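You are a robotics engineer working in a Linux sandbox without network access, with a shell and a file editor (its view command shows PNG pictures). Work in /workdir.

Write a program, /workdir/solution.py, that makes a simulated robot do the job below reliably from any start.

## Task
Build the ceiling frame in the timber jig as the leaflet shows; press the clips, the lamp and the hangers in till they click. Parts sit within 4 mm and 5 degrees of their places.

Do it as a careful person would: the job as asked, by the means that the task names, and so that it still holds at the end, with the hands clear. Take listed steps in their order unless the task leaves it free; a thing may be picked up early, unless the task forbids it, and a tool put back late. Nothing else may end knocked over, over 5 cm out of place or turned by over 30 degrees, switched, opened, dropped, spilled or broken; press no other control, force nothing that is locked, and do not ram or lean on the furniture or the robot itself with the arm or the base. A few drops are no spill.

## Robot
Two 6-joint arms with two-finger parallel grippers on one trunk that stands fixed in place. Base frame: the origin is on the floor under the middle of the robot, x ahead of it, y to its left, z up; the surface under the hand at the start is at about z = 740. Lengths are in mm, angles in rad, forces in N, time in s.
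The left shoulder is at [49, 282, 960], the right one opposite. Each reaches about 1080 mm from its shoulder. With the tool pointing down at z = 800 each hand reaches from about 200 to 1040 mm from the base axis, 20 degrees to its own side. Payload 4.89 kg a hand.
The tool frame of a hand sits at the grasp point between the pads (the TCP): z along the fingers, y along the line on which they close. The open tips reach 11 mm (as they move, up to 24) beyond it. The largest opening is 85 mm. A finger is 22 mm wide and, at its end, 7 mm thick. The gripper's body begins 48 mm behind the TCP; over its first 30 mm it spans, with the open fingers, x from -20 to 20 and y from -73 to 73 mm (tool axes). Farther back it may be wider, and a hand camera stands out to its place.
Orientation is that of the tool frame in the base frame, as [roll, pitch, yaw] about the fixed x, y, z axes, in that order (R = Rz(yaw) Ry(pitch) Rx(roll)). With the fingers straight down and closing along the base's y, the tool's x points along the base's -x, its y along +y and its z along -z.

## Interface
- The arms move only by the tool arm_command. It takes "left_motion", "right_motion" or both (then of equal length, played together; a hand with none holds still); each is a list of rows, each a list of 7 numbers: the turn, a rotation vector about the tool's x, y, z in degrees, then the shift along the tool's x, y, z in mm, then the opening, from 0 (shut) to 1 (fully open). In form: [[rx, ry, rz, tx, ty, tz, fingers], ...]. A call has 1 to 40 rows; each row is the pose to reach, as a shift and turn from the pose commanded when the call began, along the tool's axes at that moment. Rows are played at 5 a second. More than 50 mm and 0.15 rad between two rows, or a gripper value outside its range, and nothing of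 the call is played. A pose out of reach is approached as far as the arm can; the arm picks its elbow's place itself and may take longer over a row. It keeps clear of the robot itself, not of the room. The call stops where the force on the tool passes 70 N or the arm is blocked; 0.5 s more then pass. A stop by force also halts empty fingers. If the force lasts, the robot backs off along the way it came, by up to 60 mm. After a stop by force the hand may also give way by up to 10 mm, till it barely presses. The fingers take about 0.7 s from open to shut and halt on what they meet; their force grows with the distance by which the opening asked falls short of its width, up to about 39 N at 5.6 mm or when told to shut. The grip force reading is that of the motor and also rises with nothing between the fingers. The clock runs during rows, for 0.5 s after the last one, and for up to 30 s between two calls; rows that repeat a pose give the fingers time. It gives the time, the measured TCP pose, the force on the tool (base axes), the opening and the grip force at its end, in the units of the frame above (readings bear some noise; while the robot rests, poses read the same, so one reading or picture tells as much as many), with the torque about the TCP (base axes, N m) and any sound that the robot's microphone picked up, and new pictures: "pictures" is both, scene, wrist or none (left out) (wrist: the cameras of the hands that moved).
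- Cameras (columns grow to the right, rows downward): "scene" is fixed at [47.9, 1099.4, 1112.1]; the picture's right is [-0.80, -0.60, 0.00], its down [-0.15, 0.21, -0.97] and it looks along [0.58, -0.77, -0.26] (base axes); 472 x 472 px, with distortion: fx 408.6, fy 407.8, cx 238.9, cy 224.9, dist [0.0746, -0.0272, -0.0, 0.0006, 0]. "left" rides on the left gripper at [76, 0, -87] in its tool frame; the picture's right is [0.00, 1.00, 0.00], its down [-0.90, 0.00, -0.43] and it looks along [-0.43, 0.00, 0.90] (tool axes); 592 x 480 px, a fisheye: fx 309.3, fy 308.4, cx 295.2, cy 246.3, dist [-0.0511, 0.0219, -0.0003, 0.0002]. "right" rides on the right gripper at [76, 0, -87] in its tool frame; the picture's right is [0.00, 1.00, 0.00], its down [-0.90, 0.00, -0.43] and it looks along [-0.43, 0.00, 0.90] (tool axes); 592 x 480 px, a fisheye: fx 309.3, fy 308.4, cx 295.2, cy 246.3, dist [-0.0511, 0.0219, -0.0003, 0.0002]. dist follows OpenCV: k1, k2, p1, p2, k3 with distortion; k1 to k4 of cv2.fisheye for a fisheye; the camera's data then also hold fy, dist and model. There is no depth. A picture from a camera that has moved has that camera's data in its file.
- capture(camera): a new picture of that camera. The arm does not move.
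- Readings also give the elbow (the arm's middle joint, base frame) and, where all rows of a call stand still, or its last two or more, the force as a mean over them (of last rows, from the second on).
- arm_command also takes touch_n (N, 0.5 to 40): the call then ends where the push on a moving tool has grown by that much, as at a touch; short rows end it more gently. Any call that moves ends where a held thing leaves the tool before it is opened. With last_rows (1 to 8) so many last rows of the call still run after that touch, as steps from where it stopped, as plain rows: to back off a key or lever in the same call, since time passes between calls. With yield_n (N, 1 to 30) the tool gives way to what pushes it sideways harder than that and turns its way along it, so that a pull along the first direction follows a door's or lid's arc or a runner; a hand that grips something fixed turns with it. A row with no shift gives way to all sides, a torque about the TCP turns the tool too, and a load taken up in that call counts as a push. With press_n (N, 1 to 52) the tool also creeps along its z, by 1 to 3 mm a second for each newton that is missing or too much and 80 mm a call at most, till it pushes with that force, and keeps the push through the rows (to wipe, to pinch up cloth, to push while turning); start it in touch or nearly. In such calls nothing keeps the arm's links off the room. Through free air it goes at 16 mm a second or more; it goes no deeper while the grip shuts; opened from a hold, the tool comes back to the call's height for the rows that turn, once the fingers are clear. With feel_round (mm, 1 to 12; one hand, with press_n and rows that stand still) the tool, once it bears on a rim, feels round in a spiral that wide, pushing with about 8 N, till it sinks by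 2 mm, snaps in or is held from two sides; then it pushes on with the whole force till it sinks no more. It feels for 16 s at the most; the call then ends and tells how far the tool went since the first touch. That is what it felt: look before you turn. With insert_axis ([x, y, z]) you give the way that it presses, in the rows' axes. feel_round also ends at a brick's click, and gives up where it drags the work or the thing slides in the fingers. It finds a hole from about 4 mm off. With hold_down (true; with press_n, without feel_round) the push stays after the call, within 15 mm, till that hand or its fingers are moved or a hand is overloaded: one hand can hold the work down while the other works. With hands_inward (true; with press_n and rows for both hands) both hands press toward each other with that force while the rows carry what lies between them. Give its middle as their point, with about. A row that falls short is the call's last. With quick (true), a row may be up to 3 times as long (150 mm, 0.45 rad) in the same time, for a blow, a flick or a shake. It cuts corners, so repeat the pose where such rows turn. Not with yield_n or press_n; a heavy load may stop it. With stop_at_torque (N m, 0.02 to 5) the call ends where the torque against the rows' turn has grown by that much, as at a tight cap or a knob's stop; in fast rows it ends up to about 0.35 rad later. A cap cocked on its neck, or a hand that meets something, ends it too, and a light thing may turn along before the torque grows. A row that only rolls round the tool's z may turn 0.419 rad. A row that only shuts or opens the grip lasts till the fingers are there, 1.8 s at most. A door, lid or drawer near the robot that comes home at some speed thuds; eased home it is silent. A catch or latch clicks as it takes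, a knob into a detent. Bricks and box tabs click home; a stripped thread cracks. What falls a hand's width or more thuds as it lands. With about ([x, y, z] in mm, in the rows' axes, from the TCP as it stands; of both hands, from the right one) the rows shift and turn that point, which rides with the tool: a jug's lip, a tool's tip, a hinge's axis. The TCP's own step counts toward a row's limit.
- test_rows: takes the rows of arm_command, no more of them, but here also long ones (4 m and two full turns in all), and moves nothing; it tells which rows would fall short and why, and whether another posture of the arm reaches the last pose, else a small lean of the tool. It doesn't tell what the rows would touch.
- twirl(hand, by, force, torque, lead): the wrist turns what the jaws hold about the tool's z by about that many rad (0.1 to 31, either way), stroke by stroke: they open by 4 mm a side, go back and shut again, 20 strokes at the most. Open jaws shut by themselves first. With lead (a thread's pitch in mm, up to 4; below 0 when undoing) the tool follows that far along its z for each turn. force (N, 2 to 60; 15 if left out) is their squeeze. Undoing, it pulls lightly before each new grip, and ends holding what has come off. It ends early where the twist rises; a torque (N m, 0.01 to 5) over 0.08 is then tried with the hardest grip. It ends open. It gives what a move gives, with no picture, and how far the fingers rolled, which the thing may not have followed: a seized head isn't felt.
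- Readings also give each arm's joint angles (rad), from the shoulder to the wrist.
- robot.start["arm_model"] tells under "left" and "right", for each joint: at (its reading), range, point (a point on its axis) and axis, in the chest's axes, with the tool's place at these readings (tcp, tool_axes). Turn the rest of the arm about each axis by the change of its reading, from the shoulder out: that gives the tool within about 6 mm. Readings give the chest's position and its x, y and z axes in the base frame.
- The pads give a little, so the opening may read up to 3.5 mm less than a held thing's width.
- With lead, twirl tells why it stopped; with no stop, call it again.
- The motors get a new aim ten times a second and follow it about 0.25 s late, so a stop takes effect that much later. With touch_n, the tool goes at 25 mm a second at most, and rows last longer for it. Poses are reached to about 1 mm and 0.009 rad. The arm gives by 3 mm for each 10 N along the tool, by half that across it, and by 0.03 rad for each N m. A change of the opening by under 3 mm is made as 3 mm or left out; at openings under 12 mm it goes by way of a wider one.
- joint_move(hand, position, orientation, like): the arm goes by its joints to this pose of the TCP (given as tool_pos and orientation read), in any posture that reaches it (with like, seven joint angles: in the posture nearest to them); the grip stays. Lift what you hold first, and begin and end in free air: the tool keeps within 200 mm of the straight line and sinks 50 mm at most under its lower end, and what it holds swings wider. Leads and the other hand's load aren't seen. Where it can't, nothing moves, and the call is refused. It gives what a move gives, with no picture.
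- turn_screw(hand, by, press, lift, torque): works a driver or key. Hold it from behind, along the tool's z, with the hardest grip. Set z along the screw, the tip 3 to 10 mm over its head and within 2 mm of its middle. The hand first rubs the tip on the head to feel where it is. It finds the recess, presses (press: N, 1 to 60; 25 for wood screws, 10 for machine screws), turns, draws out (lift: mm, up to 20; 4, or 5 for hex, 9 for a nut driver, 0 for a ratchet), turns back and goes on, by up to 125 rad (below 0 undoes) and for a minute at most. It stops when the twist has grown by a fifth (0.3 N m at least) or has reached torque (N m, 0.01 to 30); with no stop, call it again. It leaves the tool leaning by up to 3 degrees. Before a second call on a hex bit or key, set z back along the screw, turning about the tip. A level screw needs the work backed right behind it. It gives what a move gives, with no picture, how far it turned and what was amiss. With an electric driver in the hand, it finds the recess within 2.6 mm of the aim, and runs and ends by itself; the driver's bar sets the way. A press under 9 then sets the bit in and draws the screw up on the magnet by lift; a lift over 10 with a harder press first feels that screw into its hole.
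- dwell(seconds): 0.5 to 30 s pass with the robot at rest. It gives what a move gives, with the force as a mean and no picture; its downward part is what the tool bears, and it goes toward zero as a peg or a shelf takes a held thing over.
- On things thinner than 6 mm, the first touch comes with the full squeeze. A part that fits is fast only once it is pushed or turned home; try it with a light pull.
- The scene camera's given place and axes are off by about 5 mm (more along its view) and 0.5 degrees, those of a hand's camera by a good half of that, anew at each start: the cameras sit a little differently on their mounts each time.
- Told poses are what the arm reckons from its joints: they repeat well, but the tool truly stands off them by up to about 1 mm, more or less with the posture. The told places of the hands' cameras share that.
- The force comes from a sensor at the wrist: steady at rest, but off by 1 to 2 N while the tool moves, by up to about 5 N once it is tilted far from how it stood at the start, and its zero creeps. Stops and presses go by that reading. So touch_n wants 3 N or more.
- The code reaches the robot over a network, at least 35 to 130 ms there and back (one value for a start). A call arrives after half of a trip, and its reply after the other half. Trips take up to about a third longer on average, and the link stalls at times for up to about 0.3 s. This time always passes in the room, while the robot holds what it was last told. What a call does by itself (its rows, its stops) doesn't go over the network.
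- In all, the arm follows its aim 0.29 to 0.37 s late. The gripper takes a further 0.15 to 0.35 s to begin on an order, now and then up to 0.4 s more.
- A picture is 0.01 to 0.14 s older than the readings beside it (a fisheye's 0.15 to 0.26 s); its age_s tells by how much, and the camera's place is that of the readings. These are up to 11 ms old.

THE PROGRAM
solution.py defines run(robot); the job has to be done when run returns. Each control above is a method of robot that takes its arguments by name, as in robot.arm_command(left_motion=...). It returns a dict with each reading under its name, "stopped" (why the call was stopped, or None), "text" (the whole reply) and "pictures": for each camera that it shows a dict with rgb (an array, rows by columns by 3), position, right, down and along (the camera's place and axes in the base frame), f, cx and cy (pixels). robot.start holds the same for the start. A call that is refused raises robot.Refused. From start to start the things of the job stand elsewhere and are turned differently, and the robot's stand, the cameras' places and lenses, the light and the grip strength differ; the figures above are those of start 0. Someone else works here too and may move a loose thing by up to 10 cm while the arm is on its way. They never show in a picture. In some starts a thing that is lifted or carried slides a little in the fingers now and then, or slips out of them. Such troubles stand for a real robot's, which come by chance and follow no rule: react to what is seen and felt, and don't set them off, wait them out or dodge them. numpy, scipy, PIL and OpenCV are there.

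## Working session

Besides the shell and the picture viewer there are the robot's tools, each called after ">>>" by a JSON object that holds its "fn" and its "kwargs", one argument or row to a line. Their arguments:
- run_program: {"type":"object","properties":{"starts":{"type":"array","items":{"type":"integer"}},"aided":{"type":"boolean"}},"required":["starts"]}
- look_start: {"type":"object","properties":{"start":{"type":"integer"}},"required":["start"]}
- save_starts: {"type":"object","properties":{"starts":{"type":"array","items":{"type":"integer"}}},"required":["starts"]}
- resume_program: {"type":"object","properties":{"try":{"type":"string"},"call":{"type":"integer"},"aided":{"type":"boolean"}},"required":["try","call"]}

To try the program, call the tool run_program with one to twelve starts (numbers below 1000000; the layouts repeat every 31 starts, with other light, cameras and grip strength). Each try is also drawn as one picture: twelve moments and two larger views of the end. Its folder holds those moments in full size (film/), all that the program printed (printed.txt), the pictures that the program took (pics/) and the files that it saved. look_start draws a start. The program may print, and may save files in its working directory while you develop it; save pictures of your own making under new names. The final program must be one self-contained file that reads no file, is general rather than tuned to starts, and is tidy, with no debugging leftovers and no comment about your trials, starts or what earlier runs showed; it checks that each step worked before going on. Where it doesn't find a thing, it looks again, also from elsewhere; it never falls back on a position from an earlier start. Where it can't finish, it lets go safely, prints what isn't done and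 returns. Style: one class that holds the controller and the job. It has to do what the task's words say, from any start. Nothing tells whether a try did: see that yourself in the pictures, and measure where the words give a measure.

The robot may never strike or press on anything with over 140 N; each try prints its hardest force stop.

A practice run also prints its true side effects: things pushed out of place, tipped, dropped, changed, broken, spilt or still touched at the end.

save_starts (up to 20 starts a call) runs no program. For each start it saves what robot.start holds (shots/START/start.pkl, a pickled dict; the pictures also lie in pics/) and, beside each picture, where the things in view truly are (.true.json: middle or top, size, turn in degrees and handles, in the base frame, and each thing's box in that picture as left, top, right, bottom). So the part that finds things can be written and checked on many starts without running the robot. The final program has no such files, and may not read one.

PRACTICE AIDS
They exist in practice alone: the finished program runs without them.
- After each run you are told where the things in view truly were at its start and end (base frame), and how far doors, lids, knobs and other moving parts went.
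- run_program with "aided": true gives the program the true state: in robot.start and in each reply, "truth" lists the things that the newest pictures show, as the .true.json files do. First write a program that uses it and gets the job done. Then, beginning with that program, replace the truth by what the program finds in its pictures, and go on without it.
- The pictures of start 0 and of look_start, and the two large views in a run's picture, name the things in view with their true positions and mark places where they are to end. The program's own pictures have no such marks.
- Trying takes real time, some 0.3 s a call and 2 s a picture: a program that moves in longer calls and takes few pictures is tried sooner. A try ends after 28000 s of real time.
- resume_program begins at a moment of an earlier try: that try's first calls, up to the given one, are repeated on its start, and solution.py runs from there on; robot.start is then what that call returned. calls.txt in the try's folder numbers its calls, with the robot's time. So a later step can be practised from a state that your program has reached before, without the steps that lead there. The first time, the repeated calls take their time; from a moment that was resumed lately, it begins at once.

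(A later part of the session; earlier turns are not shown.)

```bash
cd /workdir && cat src/f_job.py
```

```text
# ---------------------------------------------------------------- the controller and the job

HIGH = 1060.0
SURVEYS = [{"left": [(520, 250, 0), (560, 560, 0), (790, 560, -75), (790, 230, 75)],
            "right": [(520, -380, 0), (560, -80, 0), (790, -100, -75), (790, -380, 75)]},
           {"left": [(650, 100, 60), (680, 400, -50), (650, 680, 40), (830, 400, 0)],
            "right": [(650, 50, -60), (680, -250, 50), (650, -550, -40), (830, -250, 0)]}]
PARKED = {"left": shift(400, 620, HIGH) @ DOWN, "right": shift(400, -620, HIGH) @ DOWN}
TRIES = [(0, 0), (0, 0), (0, 1.5), (0, -1.5), (2, 0), (-2, 0)]  # offsets from the seat, till a part goes home
HARDEST_PUSH = 32.0


class FrameBuilder:
    """Builds the ceiling frame. A step that goes wrong raises RuntimeError; the builder looks again and retries."""

    def __init__(self, robot):
        self.robot, self.reading = robot, robot.start
        self.cameras = {hand: Record(mount=np.zeros(6), cast=np.zeros(2)) for hand in HANDS}
        self.jaws = dict.fromkeys(HANDS, FULL_OPENING)
        self.things = []
        self.jig = self.top = self.held = None

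    # ------------------------------------------------------------ moving and looking

    def tool(self, hand):
        pose = shift(*self.reading[f"{hand}_tool_pos"])
        pose[:3, :3] = Rotation.from_euler("xyz", self.reading[f"{hand}_orientation"]).as_matrix()
        return pose

    def width(self, hand):
        return float(np.clip(self.reading[f"{hand}_grip_width"], 0, FULL_OPENING))

    def play(self, hand, poses, **options):
        """Move through tool poses. Returns why the arm stopped short, or None."""
        for first in range(0, len(poses), 38):
            steps = [as_nudge(inverse(self.tool(hand)) @ pose) for pose in poses[first:first + 38]]
            rows = [[*map(float, step[[3, 4, 5, 0, 1, 2]]), self.jaws[hand] / FULL_OPENING] for step in steps]
            try:
                self.reading = self.robot.arm_command(**{f"{hand}_motion": rows}, **options)
            except self.robot.Refused as refusal:
                raise RuntimeError(f"the move was refused: {refusal}") from refusal
            if self.held and self.held.hand == hand:
                part = self.held.part
                part.pose = self.tool(hand) @ self.held.offset
                part.clicked |= any(sound in str(self.reading.get("heard")) for sound in ("snap", "click"))
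                empty = self.width(hand) < max(self.held.grasp.width - 8, 2)
                if empty or "left the tool" in str(self.reading["stopped"]):
                    self.held, part.pose = None, raised(part.pose, TABLE - centre(part)[2])
                    raise RuntimeError("the part slipped out of the fingers")
            if self.reading["stopped"]:
                return self.reading["stopped"]
        return None

    def line(self, hand, goal, stride=30.0, **options):
        return self.play(hand, between(hand, self.tool(hand), goal, stride), **options)

    def rise(self, hand, height, stride=30.0, **options):
        return self.line(hand, raised(self.tool(hand), height), stride, **options)

    def grip(self, hand, opening):
        self.jaws[hand] = min(opening, FULL_OPENING)
        self.play(hand, [self.tool(hand)])

    def others(self, part):
        return [thing for thing in self.things if thing is not part]

    def built(self):
        return [thing for thing in self.things if thing is self.jig or thing.place is not None]

    def travel(self, hand, goal):
        """Go to a pose by a free way, with the other hand out of the way, and come to rest there."""
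        if goal is not PARKED[hand]:
            self.park(HANDS[hand == "left"])
        balls, things = hand_balls(round(max(self.jaws[hand], self.width(hand)))), self.things
        if self.held and self.held.hand == hand:
            load = apply(self.held.offset, self.held.part.kind.bulk.points)
            balls, things = np.vstack([balls, np.c_[load, np.zeros(len(load))]]), self.others(self.held.part)
        poses = route(hand, self.tool(hand), goal, balls, things, 30.0 if self.held else 45.0)
        if poses is None:
            raise RuntimeError("no free way")
        stopped = self.play(hand, poses + [goal] * 2)
        if stopped or apart(self.tool(hand), goal)[0] > 8:
            raise RuntimeError(stopped or "the arm fell short")

    def park(self, hand):
        if apart(self.tool(hand), PARKED[hand])[0] > 20:
            self.travel(hand, PARKED[hand])

    def look(self, hand):
        picture = self.robot.capture(camera=hand)["pictures"][hand]
        return make_view(picture, self.cameras[hand], self.tool(hand), self.width(hand))

    def look_round(self, spot, hands):
        """Pictures of a spot from near by and from several sides."""
        views = []
        for hand, yaw in itertools.product(hands, (-70, 0, 70)):
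            poses = lookouts(hand, spot, yaw, self.things)
            if len(poses) and len(views) < 3:
                self.jaws[hand] = FULL_OPENING
                with contextlib.suppress(RuntimeError):
                    self.travel(hand, poses[0])
                    views.append(self.look(hand))
                    anchor(views[-1], self.built(), self.things)
        return views

    # ------------------------------------------------------------ finding the things

    def missing(self, sort):
        return sort.count - sum(thing.kind is sort for thing in self.things)

    def spot_things(self, views, fixed, least):
        """Add to the fixed things those that these pictures show lying on the table."""
        plan = plan_view(views, (250, -800), (1500, 1000), fixed)
        self.top, self.things = self.top if fixed else table_top(plan), list(fixed)
        for usual in (True, False):
            for sort in filter(self.missing, SORTS):
                rests = sort.rests[:1] if usual else sort.rests
                self.things += find(sort, self.missing(sort), rests, plan, self.top, views, self.things, least)

    def survey(self):
        """Look over the whole table, if need be from a second set of places, and find all that is not yet built."""
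        views, fixed = [], self.built()
        for stations in SURVEYS:
            for hand in HANDS:
                self.jaws[hand] = FULL_OPENING
                for x, y, yaw in stations[hand]:
                    with contextlib.suppress(RuntimeError):
                        self.travel(hand, shift(x, y, HIGH) @ turn("z", yaw) @ DOWN)
                        views.append(self.look(hand))
            if not fixed:
                fingers = [sight_fingers(camera, views) for camera in self.cameras.values()]
                for least in (0.35, 0.5):
                    self.spot_things(views, fixed, least)
                    calibrate([thing for thing in self.things if thing.kind not in (LEAFLET, LAMP)], views, fingers)
            else:
                self.spot_things(views, fixed, 0.5)
            if not any(map(self.missing, SORTS)):
                break
        if self.missing(JIG) or self.missing(LEAFLET):
            raise RuntimeError("the jig or the leaflet is not to be seen")
        self.jig = self.things[0]
        for sort in filter(self.missing, SORTS):
            clues = [surprises(view, self.things, self.top) for view in views]
            for spot in hot_spots(sort, clues, centre(self.jig), 680, 3):
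                part = loose_thing(sort, shift(*spot - sort.middle))
                if self.missing(sort) and self.relocate(part, HANDS[int(spot[1] < 0)]):
                    self.things.append(part)

    def relocate(self, part, hand):
        """Find a part again that may have been moved or may have fallen. Returns whether it was found."""
        spot, others = np.r_[centre(part)[:2], TABLE + 30], self.others(part)
        views = self.look_round(spot, HANDS[::1 if hand == "left" else -1])
        if len(views) < 2:
            return False
        plan = plan_view(views, spot[:2] - 240, spot[:2] + 240, others)
        results = [Record(**vars(agreement([found], views, others)), pose=found.pose)
                   for found in find(part.kind, 1, part.kind.rests, plan, self.top, views, others)]
        seats = [self.jig.pose @ place for place in self.open_places(step_of(part.kind))]
        results += find_at_seats(part.kind, seats, views, others)
        if all(seen.edges < 0.8 for seen in results):
            askew = find_askew(part, views, others, self.top)
            self.note("askew", askew and (apply(askew.pose, part.kind.middle), askew.pose[2, :3], askew.edges, askew.score), [r.edges for r in results])
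            if askew and askew.edges > 0.5 and merit(askew) > max([0.45] + [merit(seen) + 0.05 for seen in results]):
                results = [askew]
        if results:
            part.pose = max(results, key=merit).pose
        return bool(results)

    def jig_in_view(self, view):
        """The jig's pose as this picture shows it, with all that is seated in it."""
        error = displacement(view, self.built(), [self.held.part] if self.held else [])
        return self.jig.pose if error is None else error @ self.jig.pose

    # ------------------------------------------------------------ handling a part

    def look_closely(self, hand, part, wary):
        """Refine a part's pose from a hand above it. When wary, any sign that it was moved counts as a mishap."""
        resting, before = rests_on_table(part), part.pose
        spread = np.add(level_spread(part.kind, 13), (0, 0, 3, 0, 0, 0)) if resting else (5, 5, 3, 2, 2, 3)
        starts = [(0, 0, z, 0, 0, 0) for z in (0, 2.5, -2.5)]
        results = fits_from(part, starts, [self.look(hand)], self.things, spread)
        seen = max(results, key=lambda result: result.edges * result.score)
        part.pose = raised(seen.pose, before[2, 3] - seen.pose[2, 3] if resting else 0)
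        self.note("close", as_nudge(inverse(before) @ seen.pose), seen.edges, seen.colours)
        moved = misfit(part.kind, before, part.pose)[0] > 8 or (part.kind.doubt and seen.edges < 0.8)
        if seen.edges < (0.45 if seen.score > 0.45 else 0.7) or (wary and moved):
            raise RuntimeError("the part is not where it was")

    def take(self, plan, wary):
        """Look at a part from close by, grip it and lift it."""
        hand, part, grasp = plan.hand, plan.part, plan.grasp
        self.jaws[hand] = access(hand, part.pose @ grasp.pose, grasp.width, self.others(part))[1]
        self.travel(hand, backed(part.pose @ grasp.pose, HOVER))
        planned = part.pose @ grasp.pose
        self.look_closely(hand, part, wary)
        tool = part.pose @ grasp.pose
        cost, opening = access(hand, tool, grasp.width, self.others(part))
        if np.isfinite(cost):
            self.jaws[hand] = opening
        elif apart(planned, tool)[0] > 3:
            raise RuntimeError("no room for the fingers")
        self.line(hand, backed(tool, HOVER - 10))
        if self.line(hand, tool, 10.0, touch_n=6) and apart(self.tool(hand), tool)[0] > 4:
            raise RuntimeError("the fingers met something")
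        self.grip(hand, 0)
        if abs(self.width(hand) - grasp.width) > min(4, 0.7 * grasp.width):
            raise RuntimeError("the grasp missed")
        squared = nudge(as_nudge(inverse(self.tool(hand)) @ tool) * (1, 0, 1, 0, 1, 0))
        self.held = Record(part=part, hand=hand, offset=squared @ inverse(grasp.pose), grasp=grasp)
        if not rests_on_table(part) and self.rise(hand, 30, 5.0, touch_n=12):
            self.held = None
            raise RuntimeError("the part is caught")
        if self.rise(hand, 50):
            raise RuntimeError("the lift was stopped")
        self.fit_in_hand(hand, self.look(hand))

    def fit_in_hand(self, hand, view):
        """See how the part lies in the fingers now."""
        part, tool = self.held.part, self.tool(hand)
        if self.held.grasp.firm:
            part.pose = fit_held(part, view, tool @ shift(z=tip_reach(self.width(hand)) - BITE)).pose
            self.held.offset = inverse(tool) @ part.pose

    def hover(self, hand, pose, height):
        """Bring the held part over a pose, allowing for any slide in the fingers. Returns a picture from there."""
        for _ in range(3):
            self.travel(hand, raised(pose @ inverse(self.held.offset), height))
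            view = self.look(hand)
            self.fit_in_hand(hand, view)
            distance, angle = apart(self.held.part.pose, raised(pose, height))
            if distance < 8 and angle < 4:
                break
        opening = min(round(self.width(hand) + 8), FULL_OPENING)
        if clearance(hand, pose @ inverse(self.held.offset), hand_balls(opening), self.others(self.held.part))[0] < 0:
            raise RuntimeError("no room for the hand with this hold")
        return view

    def let_go(self, hand):
        self.held = None
        self.grip(hand, max(self.jaws[hand], self.width(hand) + 10))
        self.line(hand, backed(self.tool(hand), HOVER))

    def lay_down(self, hand, pose):
        """Carry the held part to a pose on the table, lower it till it is borne, and let go."""
        part = self.held.part
        self.hover(hand, pose, 40)
        tool = pose @ inverse(self.held.offset)
        if not self.line(hand, raised(tool, 18), 5.0, touch_n=8):
            self.line(hand, raised(tool, -20), 4.0, touch_n=4)
        part.pose = pose
        self.let_go(hand)

    def free_hand(self, hand):
        """Set down what the hand holds, on a free spot if it can, else right below; open it and draw it clear."""
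        for pose in resting_places(self.held, self.others(self.held.part), self.top)[:3] if self.held else []:
            with contextlib.suppress(RuntimeError):
                if self.held:
                    return self.lay_down(hand, pose)
        with contextlib.suppress(RuntimeError):
            if self.held:
                self.rise(hand, TABLE + 30 - self.tool(hand)[2, 3], 5.0, touch_n=4)
        with contextlib.suppress(RuntimeError):
            self.let_go(hand)

    def drag(self, part, hand, tool, stroke):
        """Draw a part along the table with the shut fingertips pressed on its top."""
        self.jaws[hand] = 0
        self.travel(hand, raised(tool, 30))
        self.line(hand, raised(tool, TABLE - 3 - apply(tool, hand_balls(0)[:, :3])[:, 2].min()), 3.0, touch_n=6)
        self.line(hand, shift(*stroke - UP) @ self.tool(hand), 5.0, touch_n=20)
        part.pose = shift(*stroke) @ part.pose
        self.rise(hand, 50)

    def press(self, hand, tool):
        """Push the held part down till it clicks or the push is as hard as it may be, then ease off."""
        idle, aim = self.reading[f"{hand}_ft_force"][2], self.tool(hand)[2, 3]
        for depth in (aim - tool[2, 3] + 9, 4, 4, 4, 4, 4):
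            self.rise(hand, -depth, 2.0)
            aim -= depth
            hard = self.reading[f"{hand}_ft_force"][2] - idle > HARDEST_PUSH
            if self.held.part.clicked or hard or self.tool(hand)[2, 3] < tool[2, 3] - 6:
                break
        self.rise(hand, self.tool(hand)[2, 3] - aim, 4.0)

    def lower(self, hand, tool, step):
        """Lower the held part into its seat and press it home. If that fails, draw it out. Returns whether it sits."""
        part = self.held.part
        part.clicked = False
        self.line(hand, raised(tool, step.entry + 14), 10.0)
        self.line(hand, raised(tool, step.entry + 3), 5.0, touch_n=6)
        for force in (6, 13):
            self.line(hand, raised(tool, -5), 3.0, touch_n=force)
            height = self.tool(hand)[2, 3] - tool[2, 3]
            self.note("touch", (self.tool(hand) - tool)[:3, 3])
            if height < 2.5 and not step.presses:
                return True
            if height < 6 and step.presses:
                for aside in step.presses:
                    if aside and not part.clicked:
                        self.line(hand, shift(*aside * self.jig.pose[:3, 0]) @ raised(tool, height + 2), 1.5)
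                    if not part.clicked:
                        self.press(hand, tool)
                break
        for _ in range(3 if step.presses else 0):  # little by little, as the part may yet snap in
            if not part.clicked:
                self.rise(hand, 3, 1.5)
        if not part.clicked:
            self.line(hand, raised(tool, step.entry + 12), 5.0)
        return part.clicked

    def insert(self, plan, step):
        """Put the held part into its seat, let go and see that it sits."""
        hand, part = plan.hand, plan.part
        place, along = inverse(self.jig.pose) @ plan.end, 0.0
        for attempt, (x, y) in enumerate(TRIES):
            before = self.held.offset
            jig = self.jig_in_view(self.hover(hand, plan.end, step.entry + 24))
            tipped = as_nudge(inverse(before) @ self.held.offset)[4]
            if attempt and part.kind.doubt and abs(tipped) > 1:  # one end of a channel has caught: shun that end
                along += 2.5 * np.sign(tipped)
            distance, angle = apart(inverse(self.held.offset), plan.grasp.pose)
            if distance > 16 or angle > 14:
                raise RuntimeError("the part has slid too far in the fingers")
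            if self.lower(hand, jig @ place @ shift(along + x, y) @ inverse(self.held.offset), step):
                break
        else:
            raise RuntimeError("the part does not go home")
        self.let_go(hand)
        self.play(hand, [self.tool(hand)] * 2)
        view = self.look(hand)
        jig = self.jig_in_view(view)
        part.pose = jig @ place
        seen = fit([part], [view], self.things, (5, 5, 0, 0, 0, 4))
        self.note("seated", as_nudge(inverse(jig @ place) @ part.pose), seen.edges)
        part.pose = self.jig.pose @ (place if part.clicked else inverse(jig) @ part.pose)
        if seen.edges < (0.35 if part.clicked else 0.6) or not self.settle(part, step):
            raise RuntimeError("the part does not sit in its place")

    # ------------------------------------------------------------ the job

    def loose(self, step):
        return [thing for thing in self.things if thing.kind is step.kind and thing.place is None]

    def open_places(self, step):
        taken = [thing.place[:3, 3] for thing in self.built() if thing.kind is step.kind]
        return [place for place in step.places if not any(np.allclose(place[:3, 3], spot, atol=1) for spot in taken)]

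    def settle(self, part, step):
        """Count a part as built if it lies in one of its places and, where it has to, has clicked there."""
        for place in self.open_places(step):
            distance, angle = misfit(part.kind, part.pose, self.jig.pose @ place)
            if (part.clicked and distance < 6) if step.presses else max(distance, angle) < 3:
                part.place = place
        return part.place is not None

    def choose(self, step, barred):
        """Which part to take next and how: straight to a seat if possible, else to a spot for a new grasp."""
        parts = [part for part in self.loose(step) if not rests_on_table(part)] or self.loose(step)
        takings = [picks(part, part.pose, self.others(part), barred) for part in parts]
        seats = [self.jig.pose @ place @ step.kind.twins for place in self.open_places(step)]
        plans = [transfer(part, taking, ends, self.others(part), True)
                 for part, taking in zip(parts, takings) for ends in seats]
        if not any(plan and plan.cost < 14 for plan in plans):
            plans += [relay(part, taking, seats[0], self.others(part), self.top)
                      for part, taking in zip(parts, takings)]
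        if not any(plans):
            plans = [righting(part, taking, self.others(part), self.top) for part, taking in zip(parts, takings)]
        return min(filter(None, plans), key=lambda plan: plan.cost + 4 * (not plan.direct), default=None)

    def bring_near(self, step):
        """Draw a part that no grasp can take to an easier spot. Returns whether there was one and it is seen again."""
        for part in filter(rests_on_table, self.loose(step)):
            way = drag_way(part, self.others(part), self.top)
            if way:
                with contextlib.suppress(RuntimeError):
                    self.drag(part, *way)
                return self.relocate(part, way[0])
        return False

    def take_stock(self, part, hand):
        """Find a part again, if need be by a survey, and count it as built if it has come to lie in its place."""
        step = step_of(part.kind)
        if not self.relocate(part, hand):
            self.survey()
        for thing in self.loose(step):
            self.settle(thing, step)

    def check_bracket(self, hand):
        """The bracket merely lies in its place, so a mishap with the lamp can shift it. If so, seat it anew."""
        bracket = next(thing for thing in self.things if thing.kind is BRACKET)
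        if not any(thing.kind is LAMP for thing in self.built()):
            bracket.place = None
            self.relocate(bracket, hand)
            self.settle(bracket, step_of(BRACKET))
            self.carry_out(step_of(BRACKET))

    def carry_out(self, step):
        """Seat all parts of one step."""
        failed, searches = [], 0
        for _ in range(14 + 4 * len(step.places)):
            if not self.open_places(step):
                return
            plan = self.choose(step, [key for key in failed if failed.count(key) > 1])
            if plan is None:
                failed, searches = [], searches + 1
                if searches > 4:
                    break
                if searches == 3 or not self.bring_near(step):
                    self.survey()
                continue
            try:
                self.take(plan, not failed)
                if plan.direct:
                    self.insert(plan, step)
                    failed = []
                else:
                    self.lay_down(plan.hand, plan.end)
                    if not rests_on_table(plan.part):
                        self.take_stock(plan.part, plan.hand)
            except RuntimeError as trouble:
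                print(f"{step.kind.name}: {trouble}; looking again")
                failed.append(plan.key)
                self.free_hand(plan.hand)
                self.take_stock(plan.part, plan.hand)
                if step.kind is LAMP and all(map(rests_on_table, self.loose(step))):
                    self.check_bracket(plan.hand)
        if self.open_places(step):
            raise RuntimeError(f"a {step.kind.name} could not be seated")

    def build(self):
        try:
            for hand, camera in self.cameras.items():
                picture = self.robot.start["pictures"][hand]
                camera.cast = colour_cast(make_view(picture, camera, self.tool(hand), self.width(hand)))
                self.rise(hand, HIGH - self.tool(hand)[2, 3])
            self.survey()
            for step in STEPS:
                self.carry_out(step)
        except RuntimeError as trouble:
            print(f"Stopped: {trouble}. Not done:",
                  ", ".join(step.kind.name for step in STEPS for _ in self.open_places(step)))
        for hand in HANDS:
            with contextlib.suppress(RuntimeError):
                self.park(hand)


def run(robot):
    FrameBuilder(robot).build()
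```

```bash
cd /workdir && cat src/a_geom.py src/b_arm.py src/c_parts.py
```

```text
"""Builds the ceiling frame in its timber jig.

The hands' cameras survey the table, and models of the jig, the leaflet and the parts are fitted to the pictures. The
parts then go in one by one, in the leaflet's order: each is looked at from close by, gripped, measured in the fingers,
aligned with the jig as the same picture shows it, lowered by touch and, where it snaps in, pressed till it clicks.
A part that one grasp can't seat is first set down on a free spot. One that was moved or has slipped is sought again.
"""
import contextlib
import functools
import itertools
from types import SimpleNamespace as Record

import cv2
import numpy as np
from scipy import ndimage
from scipy.spatial import ConvexHull, cKDTree
from scipy.spatial.transform import Rotation

UP = np.array([0.0, 0.0, 1.0])


# ---------------------------------------------------------------- poses (4 x 4 matrices, mm and degrees)

def shift(x=0.0, y=0.0, z=0.0):
    pose = np.eye(4)
    pose[:3, 3] = x, y, z
    return pose


def turn(axis, degrees):
    pose = np.eye(4)
    i, j = {"x": (1, 2), "y": (2, 0), "z": (0, 1)}[axis]
    c, s = np.cos(np.radians(degrees)), np.sin(np.radians(degrees))
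    pose[i, i], pose[i, j], pose[j, i], pose[j, j] = c, -s, s, c
    return pose


def nudge(vector):
    """The pose of a shift and a rotation vector, given as six numbers."""
    pose = shift(*vector[:3])
    pose[:3, :3] = Rotation.from_rotvec(np.array(vector[3:], float), degrees=True).as_matrix()
    return pose


def as_nudge(pose):
    return np.r_[pose[:3, 3], Rotation.from_matrix(pose[:3, :3]).as_rotvec(degrees=True)]


def inverse(pose):
    result = np.eye(4)
    result[:3, :3] = pose[:3, :3].T
    result[:3, 3] = -pose[:3, 3] @ pose[:3, :3]
    return result


def apply(pose, points):
    return np.asarray(points, float) @ pose[:3, :3].T + pose[:3, 3]


def unit(vectors):
    return vectors / (np.linalg.norm(vectors, axis=-1, keepdims=True) + 1e-12)


def apart(a, b):
    """Distance and angle between two poses."""
    step = as_nudge(inverse(a) @ b)
    return np.linalg.norm(step[:3]), np.linalg.norm(step[3:])


# ---------------------------------------------------------------- shapes made of convex pieces

def box(xs, ys, zs):
    return np.array(list(itertools.product(xs, ys, zs)), float)


def prism(axis, span, outline):
    """A convex outline drawn out along x, y or z."""
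    return np.array([np.insert(np.array(p, float), "xyz".index(axis), s) for p in outline for s in span])


def barrel(rings, sides=20):
    """A body of revolution about z through (radius, height) rings."""
    angles = np.arange(sides) * 2 * np.pi / sides
    return np.array([(r * np.cos(a), r * np.sin(a), z) for r, z in rings for a in angles])


def hoop(inner, outer, zs, sides=20):
    """The convex segments of a ring about z."""
    angles = np.arange(sides + 1) * 2 * np.pi / sides
    return [np.array([(r * np.cos(a), r * np.sin(a), z) for r in (inner, outer) for a in angles[k:k + 2] for z in zs])
            for k in range(sides)]


def mirrored(corners, axes):
    signs = itertools.product(*[(1, -1) if a in axes else (1,) for a in "xyz"])
    return [corners * s for s in signs]


def shape(spacing=4.0, **pieces):
    """Face planes and edge samples of convex pieces, which are listed under their colours."""
    planes, colours, firsts, edges, corners = [], [], [], [], []
    for colour, solids in pieces.items():
        for solid in solids:
            hull = ConvexHull(solid)
            faces = np.unique(hull.equations.round(6) + 0.0, axis=0)
            firsts.append(len(planes))
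            planes.extend(faces)
            colours.extend([colour] * len(faces))
            corners.append(solid)
            on_face = np.abs(solid @ faces[:, :3].T + faces[:, 3]) < 1e-3
            for i, j in np.argwhere(np.triu(on_face.T.astype(int) @ on_face, 1) >= 2):
                a, b = solid[on_face[:, i] & on_face[:, j]][[0, -1]]
                length = np.linalg.norm(b - a)
                if length > 2.5:
                    count = int(np.ceil(length / spacing))
                    edges.extend(np.r_[a + (b - a) * (k + 0.5) / count, (b - a) / length, faces[i, :3], faces[j, :3]]
                                 for k in range(count))
    edges = np.array(edges)
    return Record(planes=np.array(planes), colours=np.array(colours), firsts=np.array(firsts), pieces=corners,
                  owners=np.searchsorted(firsts, range(len(planes)), "right") - 1, corners=np.vstack(corners),
                  points=edges[:, :3], along=edges[:, 3:6], sides=(edges[:, 6:9], edges[:, 9:]))


def cast(body, origins, rays):
    """How far each ray runs till it meets the shape (inf if never), and the face that it meets."""
    normals = body.planes[:, :3].astype(np.float32)
    slope = rays.astype(np.float32) @ normals.T
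    slope[slope == 0] = 1e-9
    reach = -(np.float32(origins) @ normals.T + np.float32(body.planes[:, 3])) / slope
    entries = np.where(slope < 0, reach, -np.inf)
    enter = np.maximum.reduceat(entries, body.firsts, axis=1)
    leave = np.minimum.reduceat(np.where(slope > 0, reach, np.inf), body.firsts, axis=1)
    depths = np.where((enter < leave) & (enter > 0), enter, np.inf)
    return depths.min(axis=1), np.where(body.owners == depths.argmin(axis=1)[:, None], entries, -np.inf).argmax(axis=1)


# ---------------------------------------------------------------- the arms

HANDS = ("left", "right")
DOWN = turn("y", 180)
MIRROR = np.diag([1.0, -1.0, 1.0, 1.0])
SHOULDER = np.array([60.0, 420.0, 960.0])
UPPER_ARM, FOREARM, SIDE_STEP, WRIST, TOOL = 425.0, 392.0, 134.0, 100.0, 242.0
JOINT_LOW = np.array([-2.9, -1.55, 0.16, -1.08, 0.35, -2.95])
JOINT_HIGH = np.array([2.9, 1.9, 2.55, 4.7, 2.8, 2.95])
FULL_OPENING = 85.0


def posture(hand, poses):
    """Joint angles, whether they are allowed, and the arm's skeleton for tool poses. The right arm mirrors the left."""
    poses = np.reshape(poses, (-1, 4, 4))
    if hand == "right":
        poses = MIRROR @ poses @ MIRROR
    tool_x, tool_z = poses[:, :3, 0], poses[:, :3, 2]
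    wrist = poses[:, :3, 3] - TOOL * tool_z - SHOULDER
    heading = np.arctan2(wrist[:, 1], wrist[:, 0]) + np.arcsin(np.minimum(SIDE_STEP / np.hypot(*wrist[:, :2].T), 1))
    ahead = np.stack([np.cos(heading), np.sin(heading), 0 * heading], axis=1)
    aside = np.cross(UP, ahead)
    pitch = np.arctan2(-(tool_z * ahead).sum(1), -tool_z[:, 2])
    link = np.cos(pitch)[:, None] * ahead - np.sin(pitch)[:, None] * UP
    knuckle = wrist - WRIST * link
    out, up = (knuckle * ahead).sum(1), knuckle[:, 2]
    bend = np.arccos(np.clip((out ** 2 + up ** 2 - UPPER_ARM ** 2 - FOREARM ** 2) / (2 * UPPER_ARM * FOREARM), -1, 1))
    lean = np.arctan2(out, up) - np.arctan2(FOREARM * np.sin(bend), UPPER_ARM + FOREARM * np.cos(bend))
    swing = np.arccos(np.clip(-(tool_z * aside).sum(1), -1, 1))
    roll = np.arctan2((tool_x * np.cross(tool_z, link)).sum(1), -(tool_x * link).sum(1))
    joints = np.stack([-heading, lean, bend, lean + bend - pitch, swing, roll], axis=1)
    elbow = UPPER_ARM * (np.sin(lean)[:, None] * ahead + np.cos(lean)[:, None] * UP)
    forearm_end = knuckle + 127 * aside
    skeleton = [wrist, (wrist + knuckle) / 2, knuckle, knuckle + 63 * aside, forearm_end]
    skeleton += [forearm_end + (elbow - forearm_end) * s for s in np.linspace(1 / 6, 1, 6)]
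    skeleton = (np.stack(skeleton, axis=1) + SHOULDER) * (1, 1 if hand == "left" else -1, 1)
    return joints, ((joints > JOINT_LOW) & (joints < JOINT_HIGH)).all(axis=1), skeleton


def tool_axes(hand, joints):
    """The tool's orientation at these joint angles."""
    heading, lean, bend, wrist, swing, roll = np.degrees(joints)
    pose = (turn("z", -heading) @ turn("y", lean + bend - wrist) @ turn("x", swing - 90) @ DOWN @ turn("z", -roll))
    return pose if hand == "left" else MIRROR @ pose @ MIRROR


def tip_reach(opening):
    """How far the fingertips stand beyond the TCP."""
    return np.sqrt(57.5 ** 2 - (opening / 2 - 5.7) ** 2) - 33.0


# ---------------------------------------------------------------- the gripper and the things of the job

TABLE = 740.0
LENS = np.array([76.0, 0.0, -87.0])  # the hand's camera in the tool frame
BITE = 9.0  # a grasp's point lies this far behind the fingertips
AS_BUILT, UPSIDE_DOWN, ON_SIDE, ON_END = np.eye(4), turn("x", 180), turn("x", 90), turn("y", 90)


def gripper_pieces(opening):
    half, tip = opening / 2, tip_reach(opening)
    finger = [box((-11, 11), (half, half + 7.5), (tip - 37.5, tip)),
              prism("x", (-13.5, 13.5), [(half + 7, tip - 12), (half + 11, tip - 14), (half + 31, tip - 49),
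                                         (half + 28, tip - 57), (half + 2, tip - 50), (half + 2, tip - 38)]),
              prism("x", (-19.5, 19.5), [(half + 1, tip - 42), (half + 9, tip - 38), (half + 14, tip - 46),
                                         (20, -83), (6, -77)]),
              prism("x", (-19.5, 19.5), [(half + 32, tip - 51), (half + 17, tip - 51), (25, -95), (71, -95)])]
    return [piece for part in finger for piece in mirrored(part, "y")] + [box((-20, 20), (-30, 30), (-130, -55))]


@functools.cache
def hand_balls(opening):
    """Centres and radii of balls that cover the hand with its camera."""
    pieces = gripper_pieces(opening)
    points = np.vstack([shape(7, black=pieces[:4]).points, shape(16, black=pieces[4:]).points, *pieces])
    points = np.vstack([points, np.unique((points * (0, 1, 1)).round(1), axis=0)])
    wrist = [(0, 0, -68, 20)] + [(0, 0, z, 43) for z in range(-112, -243, -26)]
    return np.vstack([np.c_[points, np.zeros(len(points))], wrist, [(-48, 0, -110, 26), (48, 0, -115, 24)],
                      [(82, y, -99, 23) for y in (-12, 12)]])


def distances(sort, points):
    """A lower bound of the distance from points in its frame to the bulk of a thing; negative inside."""
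    planes = np.float32(sort.bulk.planes)
    heights = np.float32(points) @ planes[:, :3].T + planes[:, 3]
    return np.maximum.reduceat(heights, sort.bulk.firsts, axis=-1).min(axis=-1)


def grounded(body, pose):
    """A body's pose, raised or lowered till it stands on the table."""
    return shift(z=TABLE - apply(pose, body.corners)[:, 2].min()) @ pose


def kind(name, body, bulk, rests, count=1, yaws=(0, 360), berth=0.0, twins=2, doubt=0):
    """A sort of thing. Rests: the ways in which it can lie, the usual one first. Berth: room that is left round it.

    Twins: how many turns about z leave it the same. Doubt: how far a first guess may be off along its length.
    """
    middle = (body.corners.min(axis=0) + body.corners.max(axis=0)) / 2
    return Record(name=name, body=body, bulk=shape(10, black=bulk), middle=middle, count=count, berth=berth,
                  doubt=doubt, grasps=[], rests=[grounded(body, rest @ shift(*-middle)) for rest in rests],
                  twins=np.array([turn("z", 360 * k / twins) for k in range(twins)]), yaws=np.arange(*yaws, 7.5),
                  radius=np.linalg.norm(body.corners - middle, axis=1).max())


def add_grasps(sort, width, headings, points, firm=True, leans=(0,), bite=BITE):
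    """Grasps at points (x, y, z, cost) that close along y turned by each heading, from all round that line.

    Only a firm grasp serves to seat the part. The others, which may lean against its faces, fetch it or turn it over.
    """
    for point, heading, lean, tilt in itertools.product(points, headings, leans, range(0, 360, 15)):
        slant = abs(lean) % 90
        hand = hand_balls(round(width + 2 + slant / 2))
        pose = (shift(*point[:3]) @ turn("z", heading) @ turn("x", lean) @ turn("y", tilt) @ DOWN
                @ shift(z=bite - tip_reach(width)))
        if (distances(sort, apply(pose, hand[:, :3])) - hand[:, 3]).min() > 0.4 and (slant == 0 or pose[2, 2] < -0.6):
            sort.grasps.append(Record(pose=pose, width=width, cost=point[3], firm=firm))


@functools.cache
def gripper_kind(opening):
    pieces = gripper_pieces(opening)
    return kind("gripper", shape(50, black=pieces), pieces, [])


def fingertips_kind():
    """The outline that the fully open fingertips show to the hand's camera."""
    near = [(12.5, y, z) for y, z in ((43.1, -26.7), (48.4, -26.7), (43, 5.6), (47.9, 5.6))]
    far = [(-9.5, y, z) for y, z in ((42.1, -26.7), (48.4, -26.7), (42.3, 11.2), (47.9, 11.2))]
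    pieces = mirrored(np.array(near + far), "y")
    return kind("fingertips", shape(1.5, black=pieces), pieces, [])


def jig_kind():
    wood = [box((-136.3, 136.3), (-156.5, 156.5), (0, 11.7))]
    for across, along, middle, end, top in (("x", "y", 70, 141, 25), ("y", "x", 75, 121, 52)):
        def wall(face, back):
            return [(face, 11.7), (face, top - 6), (face + np.sign(back - face) * 3, top), (back, top), (back, 11.7)]
        wood += mirrored(prism(across, (middle - 41, middle + 41), wall(end, end + 12)), "xy")
        for side in (1, -1):
            wood += mirrored(prism(along, (end - 17, end), wall(middle + side * 31, middle + side * 41)), "xy")
    return kind("jig", shape(5, wood=wood), wood, [AS_BUILT], yaws=(-90, 90))


def leaflet_kind():
    body = shape(12, paper=[prism("x", (-210, 210), [(-96, 0), (-93, 0), (30, 264), (27, 265)])],
                 unseen=[box((-210, 210), (-93, 96), (0, 2)), prism("x", (-120, 120), [(-91, 2), (96, 2), (30, 260)])])
    return kind("leaflet", body, [body.corners], [AS_BUILT], yaws=(-135, -44), berth=8.0, doubt=22)


def channel_kind(name, half, paint):
    def length(*xs):
        return ([box(xs, (-29.6, 29.6), (0, 1.5))] + mirrored(box(xs, (29, 29.6), (1.5, 26.4)), "y")
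                + mirrored(box(xs, (24, 29.6), (26.4, 27)), "y"))
    ends = length(-half, paint - half) + length(half - paint, half) if paint else []
    sort = kind(name, shape(4.5, steel=length(paint - half, half - paint), blue=ends),
                [box((-half, half), (-30, 30), (0, 27))], [AS_BUILT, UPSIDE_DOWN, ON_SIDE], 2, doubt=22)
    add_grasps(sort, 60, (0, 180), [(x, 0, z, (x / 50) ** 2 + (z - 14) / 8)
                                    for x in (-70, -40, -20, 0, 20, 40, 70) for z in (14, 18)])
    add_grasps(sort, 61, (0, 180), [(x, 0, 22, 4 + (x / 50) ** 2) for x in (-70, -35, 0, 35, 70)], False, (-12, 12))
    add_grasps(sort, 60, (0, 180), [(x, 0, z, 10) for x in (20 - half, half - 20) for z in (7, 14)], False)
    add_grasps(sort, 27, (0,), [(0, y, 13.5, 8) for y in (-21, 21)], False, (-90, 90))
    for grasp in sort.grasps:  # a hold is better if an end, or the paint's edge, shows in the hand's camera
        x, _, z = (apply(inverse(grasp.pose), [(half - paint, 0, 0), (paint - half, 0, 0)]) - LENS).T
        grasp.cost += 0 if (np.abs(np.degrees(np.arctan2(x, z)) + 19) < 35).any() else 4
    return sort


def clip_kind():
    leg = prism("x", (32, 32.7), [(side * y, z) for side in (1, -1) for y, z in ((23, 11.1), (23, 5.3), (18.6, 0))])
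    body = shape(3, yellow=[box((-32.7, 32.7), (-27, 27), (39, 39.7))] + mirrored(leg, "x")
                 + mirrored(box((32, 32.7), (-27, 27), (11.1, 39)), "x"))
    sort = kind("cross clip", body, [box((-33.1, 33.1), (-27, 27), (0, 40))],
                [AS_BUILT, UPSIDE_DOWN, ON_SIDE, ON_END], 4)
    add_grasps(sort, 66.2, (90, 270), [(0, 0, 27, 0), (0, 0, 31, 0.4), (0, 15, 27, 2.5), (0, -15, 27, 2.5)])
    add_grasps(sort, 54, (0, 180), [(x, 0, 32, 9) for x in (-26, 0, 26)])
    add_grasps(sort, 66.2, (90, 270), [(0, 0, 19, 4)], False)
    add_grasps(sort, 67, (90, 270), [(0, 0, 25, 4)], False, (-14, 14))
    return sort


def bracket_kind():
    body = shape(3, white=[box((-40, 40), (-50, 50), (10, 11.2))] + hoop(23.4, 27.8, (11.2, 25.6), 24)
                 + mirrored(box((-36, 36), (47.5, 49.5), (0, 10)), "y"))
    sort = kind("lamp bracket", body, [box((-40, 40), (-50, 50), (0, 12)), barrel([(28, 12), (28, 26)], 12)],
                [AS_BUILT, UPSIDE_DOWN])
    add_grasps(sort, 54, range(15, 360, 30), [(0, 0, 23.5, 0), (0, 0, 27.5, 1)])
    add_grasps(sort, 80, (90, 270), [(0, y, 6, 12) for y in (-25, 0, 25)], False)
    return sort


def lamp_kind():
    can = [(19.4, 0), (22.8, 3.3), (22.8, 35.6)]
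    flange, fins = [(26.9, 35.6), (26.9, 39.8)], [(21.5, 39.8), (21.5, 69.6)]
    body = shape(3, steel=[barrel(can, 24)], black=[barrel(flange, 24), barrel(fins, 24)],
                 unseen=[barrel([(12, 69.5), (12, 70)], 24)])
    sort = kind("spot lamp", body, [barrel(rings, 12) for rings in (can[::2], flange, fins)],
                [turn("y", 83), turn("y", 99), AS_BUILT, UPSIDE_DOWN], twins=24)
    add_grasps(sort, 44, range(0, 360, 30), [(0, 0, 56, 0)])
    add_grasps(sort, 46, range(0, 360, 30), [(0, 0, 19, 4)], firm=False)
    for grasp in sort.grasps:  # the hand's camera tells little about a lamp that it sees end on
        grasp.cost += 4 if unit(apply(grasp.pose, LENS) - (0, 0, 70))[2] > 0.8 else 0
    return sort


def hanger_kind():
    foot = prism("x", (-16, 16), [(side * y, z) for side in (1, -1) for y, z in ((19.2, 0), (23, 7.2), (23, 14))])
    plate = box((-16, 16), (-28, 28), (14, 16))
    cage = mirrored(box((-16, 16), (14.6, 16), (16, 50)), "y") + [box((-16, 16), (-16, 16), (50, 52))]
    ring = apply(shift(z=110.6) @ turn("x", 90), barrel([(9.4, -1.3), (9.4, 1.3)], 14))
    body = shape(3, black=[foot], green=[box((-15, 15), (-14.6, 14.6), (16, 50))],
                 unseen=[plate, barrel([(2.7, 52), (2.7, 101.5)], 14), ring] + cage)
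    bulk = [np.vstack([foot, plate]), box((-16, 16), (-16, 16), (16, 52)), barrel([(3, 52), (3, 102)], 12),
            box((-10, 10), (-2, 2), (101, 121))]
    sort = kind("ceiling hanger", body, bulk, [ON_END, AS_BUILT, turn("x", 104), turn("x", 72)], 2)
    add_grasps(sort, 32, (0, 180), [(0, 0, 35, 0), (4, 0, 35, 0.2), (-4, 0, 35, 0.2), (4, 0, 42, 1), (-4, 0, 42, 1)])
    add_grasps(sort, 30, (90, 270), [(0, 0, 35, 0.5), (0, 0, 42, 1)])
    add_grasps(sort, 6, range(0, 360, 15), [(0, 0, 72, 3), (0, 0, 86, 4)], firm=False)
    add_grasps(sort, 6, range(0, 360, 15), [(0, 0, 72, 9), (0, 0, 86, 10)], firm=False, bite=5.5)
    return sort


JIG, LEAFLET, CLIP, BRACKET = jig_kind(), leaflet_kind(), clip_kind(), bracket_kind()
LONG, BLUE = channel_kind("long channel", 140.3, 0), channel_kind("blue-ended channel", 120.3, 20.3)
LAMP, HANGER, FINGERTIPS = lamp_kind(), hanger_kind(), fingertips_kind()
SORTS = (JIG, LEAFLET, BLUE, LONG, CLIP, BRACKET, HANGER, LAMP)  # the most distinct first
ACROSS = turn("z", 90)

# The leaflet's steps: each part's places in the jig, how far it sinks in, and the shifts along the jig's x at which
# to press it till it clicks.
STEPS = [Record(kind=LONG, places=[shift(x, 0, 12) @ ACROSS for x in (70, -70)], entry=14, presses=[]),
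         Record(kind=BLUE, places=[shift(0, y, 39) for y in (75, -75)], entry=14, presses=[]),
         Record(kind=CLIP, places=[shift(x, y, 27.8) @ ACROSS for x in (70, -70) for y in (75, -75)],
                entry=39, presses=[0]),
         Record(kind=BRACKET, places=[shift(z=29.8) @ ACROSS], entry=39, presses=[]),
         Record(kind=LAMP, places=[shift(z=20)], entry=48, presses=[0]),
         Record(kind=HANGER, places=[shift(0, y, 52.3) for y in (75, -75)], entry=16, presses=[0, 2.5, -2.5, -5, 5])]


def step_of(sort):
    return next(step for step in STEPS if step.kind is sort)
```

```bash
cd /workdir && cat hooks.py && ls runs | tail -20 && ls runs/$(ls runs | tail -1) | head -20 && grep -n "def beyond" -A12 src/d_vision.py && grep -n "def table_top" -A25 src/d_vision.py
```

```text
# ---- dev hooks
import sys, pickle as _pk, traceback as _tb, copy as _cp
np.set_printoptions(precision=1,suppress=True,linewidth=200)
_F=FrameBuilder;_log=open('log.txt','w');_n=[0,0]
def _w(*a): print(*[round(float(x),2) if isinstance(x,(float,np.floating)) else x for x in a],file=_log,flush=True)
_F.note=lambda s,*a:_w('   *',*a)
_KN={id(k):k.name for k in (JIG,LEAFLET,LONG,BLUE,CLIP,BRACKET,LAMP,HANGER)}
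def _state(s):
    return dict(things=[(t.kind.name,t.pose,t.place) for t in s.things],top=s.top,cams=_cp.deepcopy(s.cameras),jaws=dict(s.jaws),
      held=s.held and ([t is s.held.part for t in s.things].index(True),s.held.offset))
class _R:
    def __init__(s,r): s.r=r;s.start=r.start;s.Refused=r.Refused;s.b=None
    def arm_command(s,**k):
        h='left' if 'left_motion' in k else 'right';rows=k[h+'_motion'];_n[1]+=1
        b=s.b
        if DROP and b.held and b.held.hand==h and len(k)==1 and len(rows)>9:
            if not hasattr(b.held,'fuse'): b.held.fuse=_rng.integers(0,len(rows)+4) if _rng.uniform()<DROP.get(b.held.part.kind.name[:2],0) else 1e9
            if b.held.fuse<len(rows):
                i=int(b.held.fuse);rows=[list(x) for x in rows[:i+4]]
                for x in rows[i:]: x[6]=min((b.width(h)+9)/85,1)
                s.r.arm_command(**{h+'_motion':rows});_n[1]+=1;k={h+'_motion':[[0]*7]};rows=[0];_w('  DROPPED',b.held.part.kind.name,'row',i);b.held.grasp=Record(**{**vars(b.held.grasp),'width':200})
            else: b.held.fuse-=len(rows)
        r=s.r.arm_command(**k)
        ex={a:b for a,b in r.items() if not a.startswith(('left','right','chest','stopped')) and a not in('text','pictures','truth','stopped','time')}
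        _w(f'  #{_n[1]} t{r["time"]:.0f}',h[0],len(rows),{a:b for a,b in k.items() if 'motion' not in a} or '',np.array(r[h+'_tool_pos']),'F',np.array(r[h+'_ft_force']),'w',r[h+'_grip_width'],(r['stopped'] or '').replace('the force on the tool changed by as much as was asked','touch').replace('stopped in ','').split(';')[0][:70],ex or '')
        return r
    def capture(s,camera):
        r=s.r.capture(camera=camera);_n[1]+=1;s.b.truth=r.get('truth');p=dict(r['pictures'][camera]);p['rgb']=cv2.imencode('.png',p['rgb'])[1]
        _pk.dump(dict(pic=p,hand=camera,tool=s.b.tool(camera),w=s.b.width(camera),state=_state(s.b),call=_n[1],truth=s.b.truth),open(f'v{_n[0]:03d}.pkl','wb'));_w(f'  #{_n[1]} pic',_n[0]);_n[0]+=1
        return r
def _wrap(name,show):
    f=getattr(_F,name)
    def g(s,*a,**k):
        r=f(s,*a,**k);show(s,r,*a);return r
    setattr(_F,name,g)
def _tilt(T): return round(np.degrees(np.arccos(np.clip(-T[2,2],-1,1))))
def _chosen(s,p,step,*a):
    _pk.dump(_state(s),open(f'state{_n[1]:03d}.pkl','wb'))
    _w('==',step.kind.name,p and f'{"direct" if p.direct else "RELAY"} {p.hand} cost {p.cost:.1f} from {centre(p.part)} to {p.end[:3,3]} tilt {_tilt(p.part.pose@p.grasp.pose)},{_tilt(p.end@p.grasp.pose)}')
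_wrap('choose',_chosen)
_fh=fit_held
def fit_held(part,view,pads):
    r=_fh(part,view,pads);_w('     inhand',as_nudge(inverse(pads)@r.pose@inverse(part.pose)@pads),'e%.2f'%r.edges);return r
def _inhand(s,r,h,v):
    p=s.held.part;T=[t for t in s.truth or [] if t['name']==p.kind.name]
    if T:
        t=min(T,key=lambda t:np.linalg.norm(t['centre']-centre(p)));R=s.tool(h)
        _w('     HELD true',apply(inverse(R),t['centre']),'mine',apply(inverse(R),centre(p)),'tilt',t['tilt'],round(np.degrees(np.arccos(p.pose[2,2].clip(-1,1)))),'yaw',t['yaw'],round(np.degrees(np.arctan2(p.pose[1,0],p.pose[0,0]))))
_wrap('fit_in_hand',_inhand)
_wrap('relocate',lambda s,r,p,h:_w('   relocated',r,centre(p),p.pose[2,:3],'true',[(t['centre'],t['tilt']) for t in s.truth or [] if t['name']==p.kind.name and np.linalg.norm(t['centre']-centre(p))<120]))
_wrap('survey',lambda s,r:_w('   survey',np.round(centre(s.things[1])),round(np.degrees(np.arctan2(*s.things[1].pose[1::-1,0]))),[(t.kind.name[:4],*map(int,centre(t)[:2].round()),round(float(getattr(t,'score',0)),2)) for t in s.things if t.place is None],*[np.array2string(c.mount,precision=2) for c in s.cameras.values()]))
_fit=fit
def fit(group,views,others,spread,frame=None):
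    thing=group[0];P=thing.pose;F=level_frame(thing) if frame is None else frame;r=_fit(group,views,others,spread,frame)
    if len(views)==1 and sys._getframe(1).f_code.co_name!='fits_from': _w('     fit',thing.kind.name[:6],as_nudge(inverse(F)@thing.pose@inverse(P)@F),'e%.2f c%.2f sh%.2f'%(r.edges,r.colours,r.share))
    return r
_print=print
def print(*a,**k):
    _print(*a,**k) if k else _print('#%d'%_n[1],*a)
    if not k: _print('!!',*a,file=_log,flush=True)
def run(robot):
    global _rng;_rng=np.random.default_rng(int(sum(robot.start['left_tool_pos'])*10+robot.start['pictures']['left']['rgb'].sum())%99991)
    r=_R(robot)
    b=r.b=_F(r)
    try:
        if RESUME:
            st=_pk.load(open(RESUME,'rb'));K={k.name:k for k in (JIG,LEAFLET,LONG,BLUE,CLIP,BRACKET,LAMP,HANGER)};_n[1]=int(RESUME[-7:-4])
            b.things=[Record(kind=K[n],pose=p,place=pl,score=1.,clicked=False) for n,p,pl in st['things']];b.jig=b.things[0];b.top=st['top'];b.cameras=st['cams'];b.jaws=st['jaws']
            for step in STEPS:
                if DROP and step.kind.name[:2] in DROP.get('flip',()) and b.open_places(step):
                    p=b.loose(step)[0];O=b.others(p);tk=picks(p,p.pose,O)
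                    pl=next(filter(None,(transfer(p,tk,rests_at(p,sp,O,b.top,[grounded(p.kind.body,turn('y' if p.kind.doubt else 'x',a*t)@shift(*-p.kind.middle)) for a in (1,-1)]),O,False) for t in (135,125,115,105) for sp in free_spots(p,O,b.top))),None)
                    _w('FLIP',pl and (pl.grasp.width,pl.end[2,2]))
                    if pl: b.take(pl,False);b.lay_down(pl.hand,pl.end);b.take_stock(p,pl.hand)
                b.carry_out(step)
            for h in HANDS: b.park(h)
        else: b.build()
    except Exception: print(_tb.format_exc()[-900:])
022_start132
023_start138
023_start139
023_start140
023_start141
023_start142
023_start144
024_start145
024_start146
024_start147
024_start148
024_start149
024_start150
025_start148
026_start150
026_start151
026_start153
026_start154
026_start155
026_start156
calls.txt
film
film.png
log.txt
pics
printed.txt
solution.py
state020.pkl
state035.pkl
state052.pkl
state070.pkl
state088.pkl
state106.pkl
state118.pkl
state130.pkl
state144.pkl
state160.pkl
state176.pkl
state198.pkl
state214.pkl
467:def beyond(top, points):
468-    """How far points lie outside the table's outline."""
469-    return (np.asarray(points)[..., :2] @ top[:, :2].T + top[:, 2]).max(axis=-1)
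470-
471-
472-def overlaps(thing, other):
473-    """Whether much of a thing lies within the bounds of another."""
474-    return within(other, apply(thing.pose, thing.kind.body.points), 3).mean() > 0.3
475-
476-
477-def centre_leaflet(leaflet, views):
478-    """Slide the leaflet along its length to where paper fills the foot of its face; its print misleads a fit."""
479-    along, height = np.meshgrid(np.arange(-520, 521, CELL), np.arange(CELL, 100, CELL))
459:def table_top(plan):
460-    """The outline of the table: the hull of the largest brown patch."""
461-    brown = ndimage.binary_opening(shares(plan.layer(0)[SHADES.index("table")]) > 0.6, iterations=3)
462-    labels = ndimage.label(ndimage.binary_dilation(brown, iterations=8))[0] * brown
463-    patch = plan.ground[labels == np.bincount(labels[brown]).argmax()]
464-    return ConvexHull(cv2.boxPoints(cv2.minAreaRect(np.float32(patch)))).equations
465-
466-
467-def beyond(top, points):
468-    """How far points lie outside the table's outline."""
469-    return (np.asarray(points)[..., :2] @ top[:, :2].T + top[:, 2]).max(axis=-1)
470-
471-
472-def overlaps(thing, other):
473-    """Whether much of a thing lies within the bounds of another."""
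474-    return within(other, apply(thing.pose, thing.kind.body.points), 3).mean() > 0.3
475-
476-
477-def centre_leaflet(leaflet, views):
478-    """Slide the leaflet along its length to where paper fills the foot of its face; its print misleads a fit."""
479-    along, height = np.meshgrid(np.arange(-520, 521, CELL), np.arange(CELL, 100, CELL))
480-    points = apply(leaflet.pose, np.dstack([along, 0.464 * height - 96, height]))
481-    paper = total = 0
482-    for view in views:
483-        local = apply(inverse(eye(view)), points)
484-        pixels = project(view, local)
```

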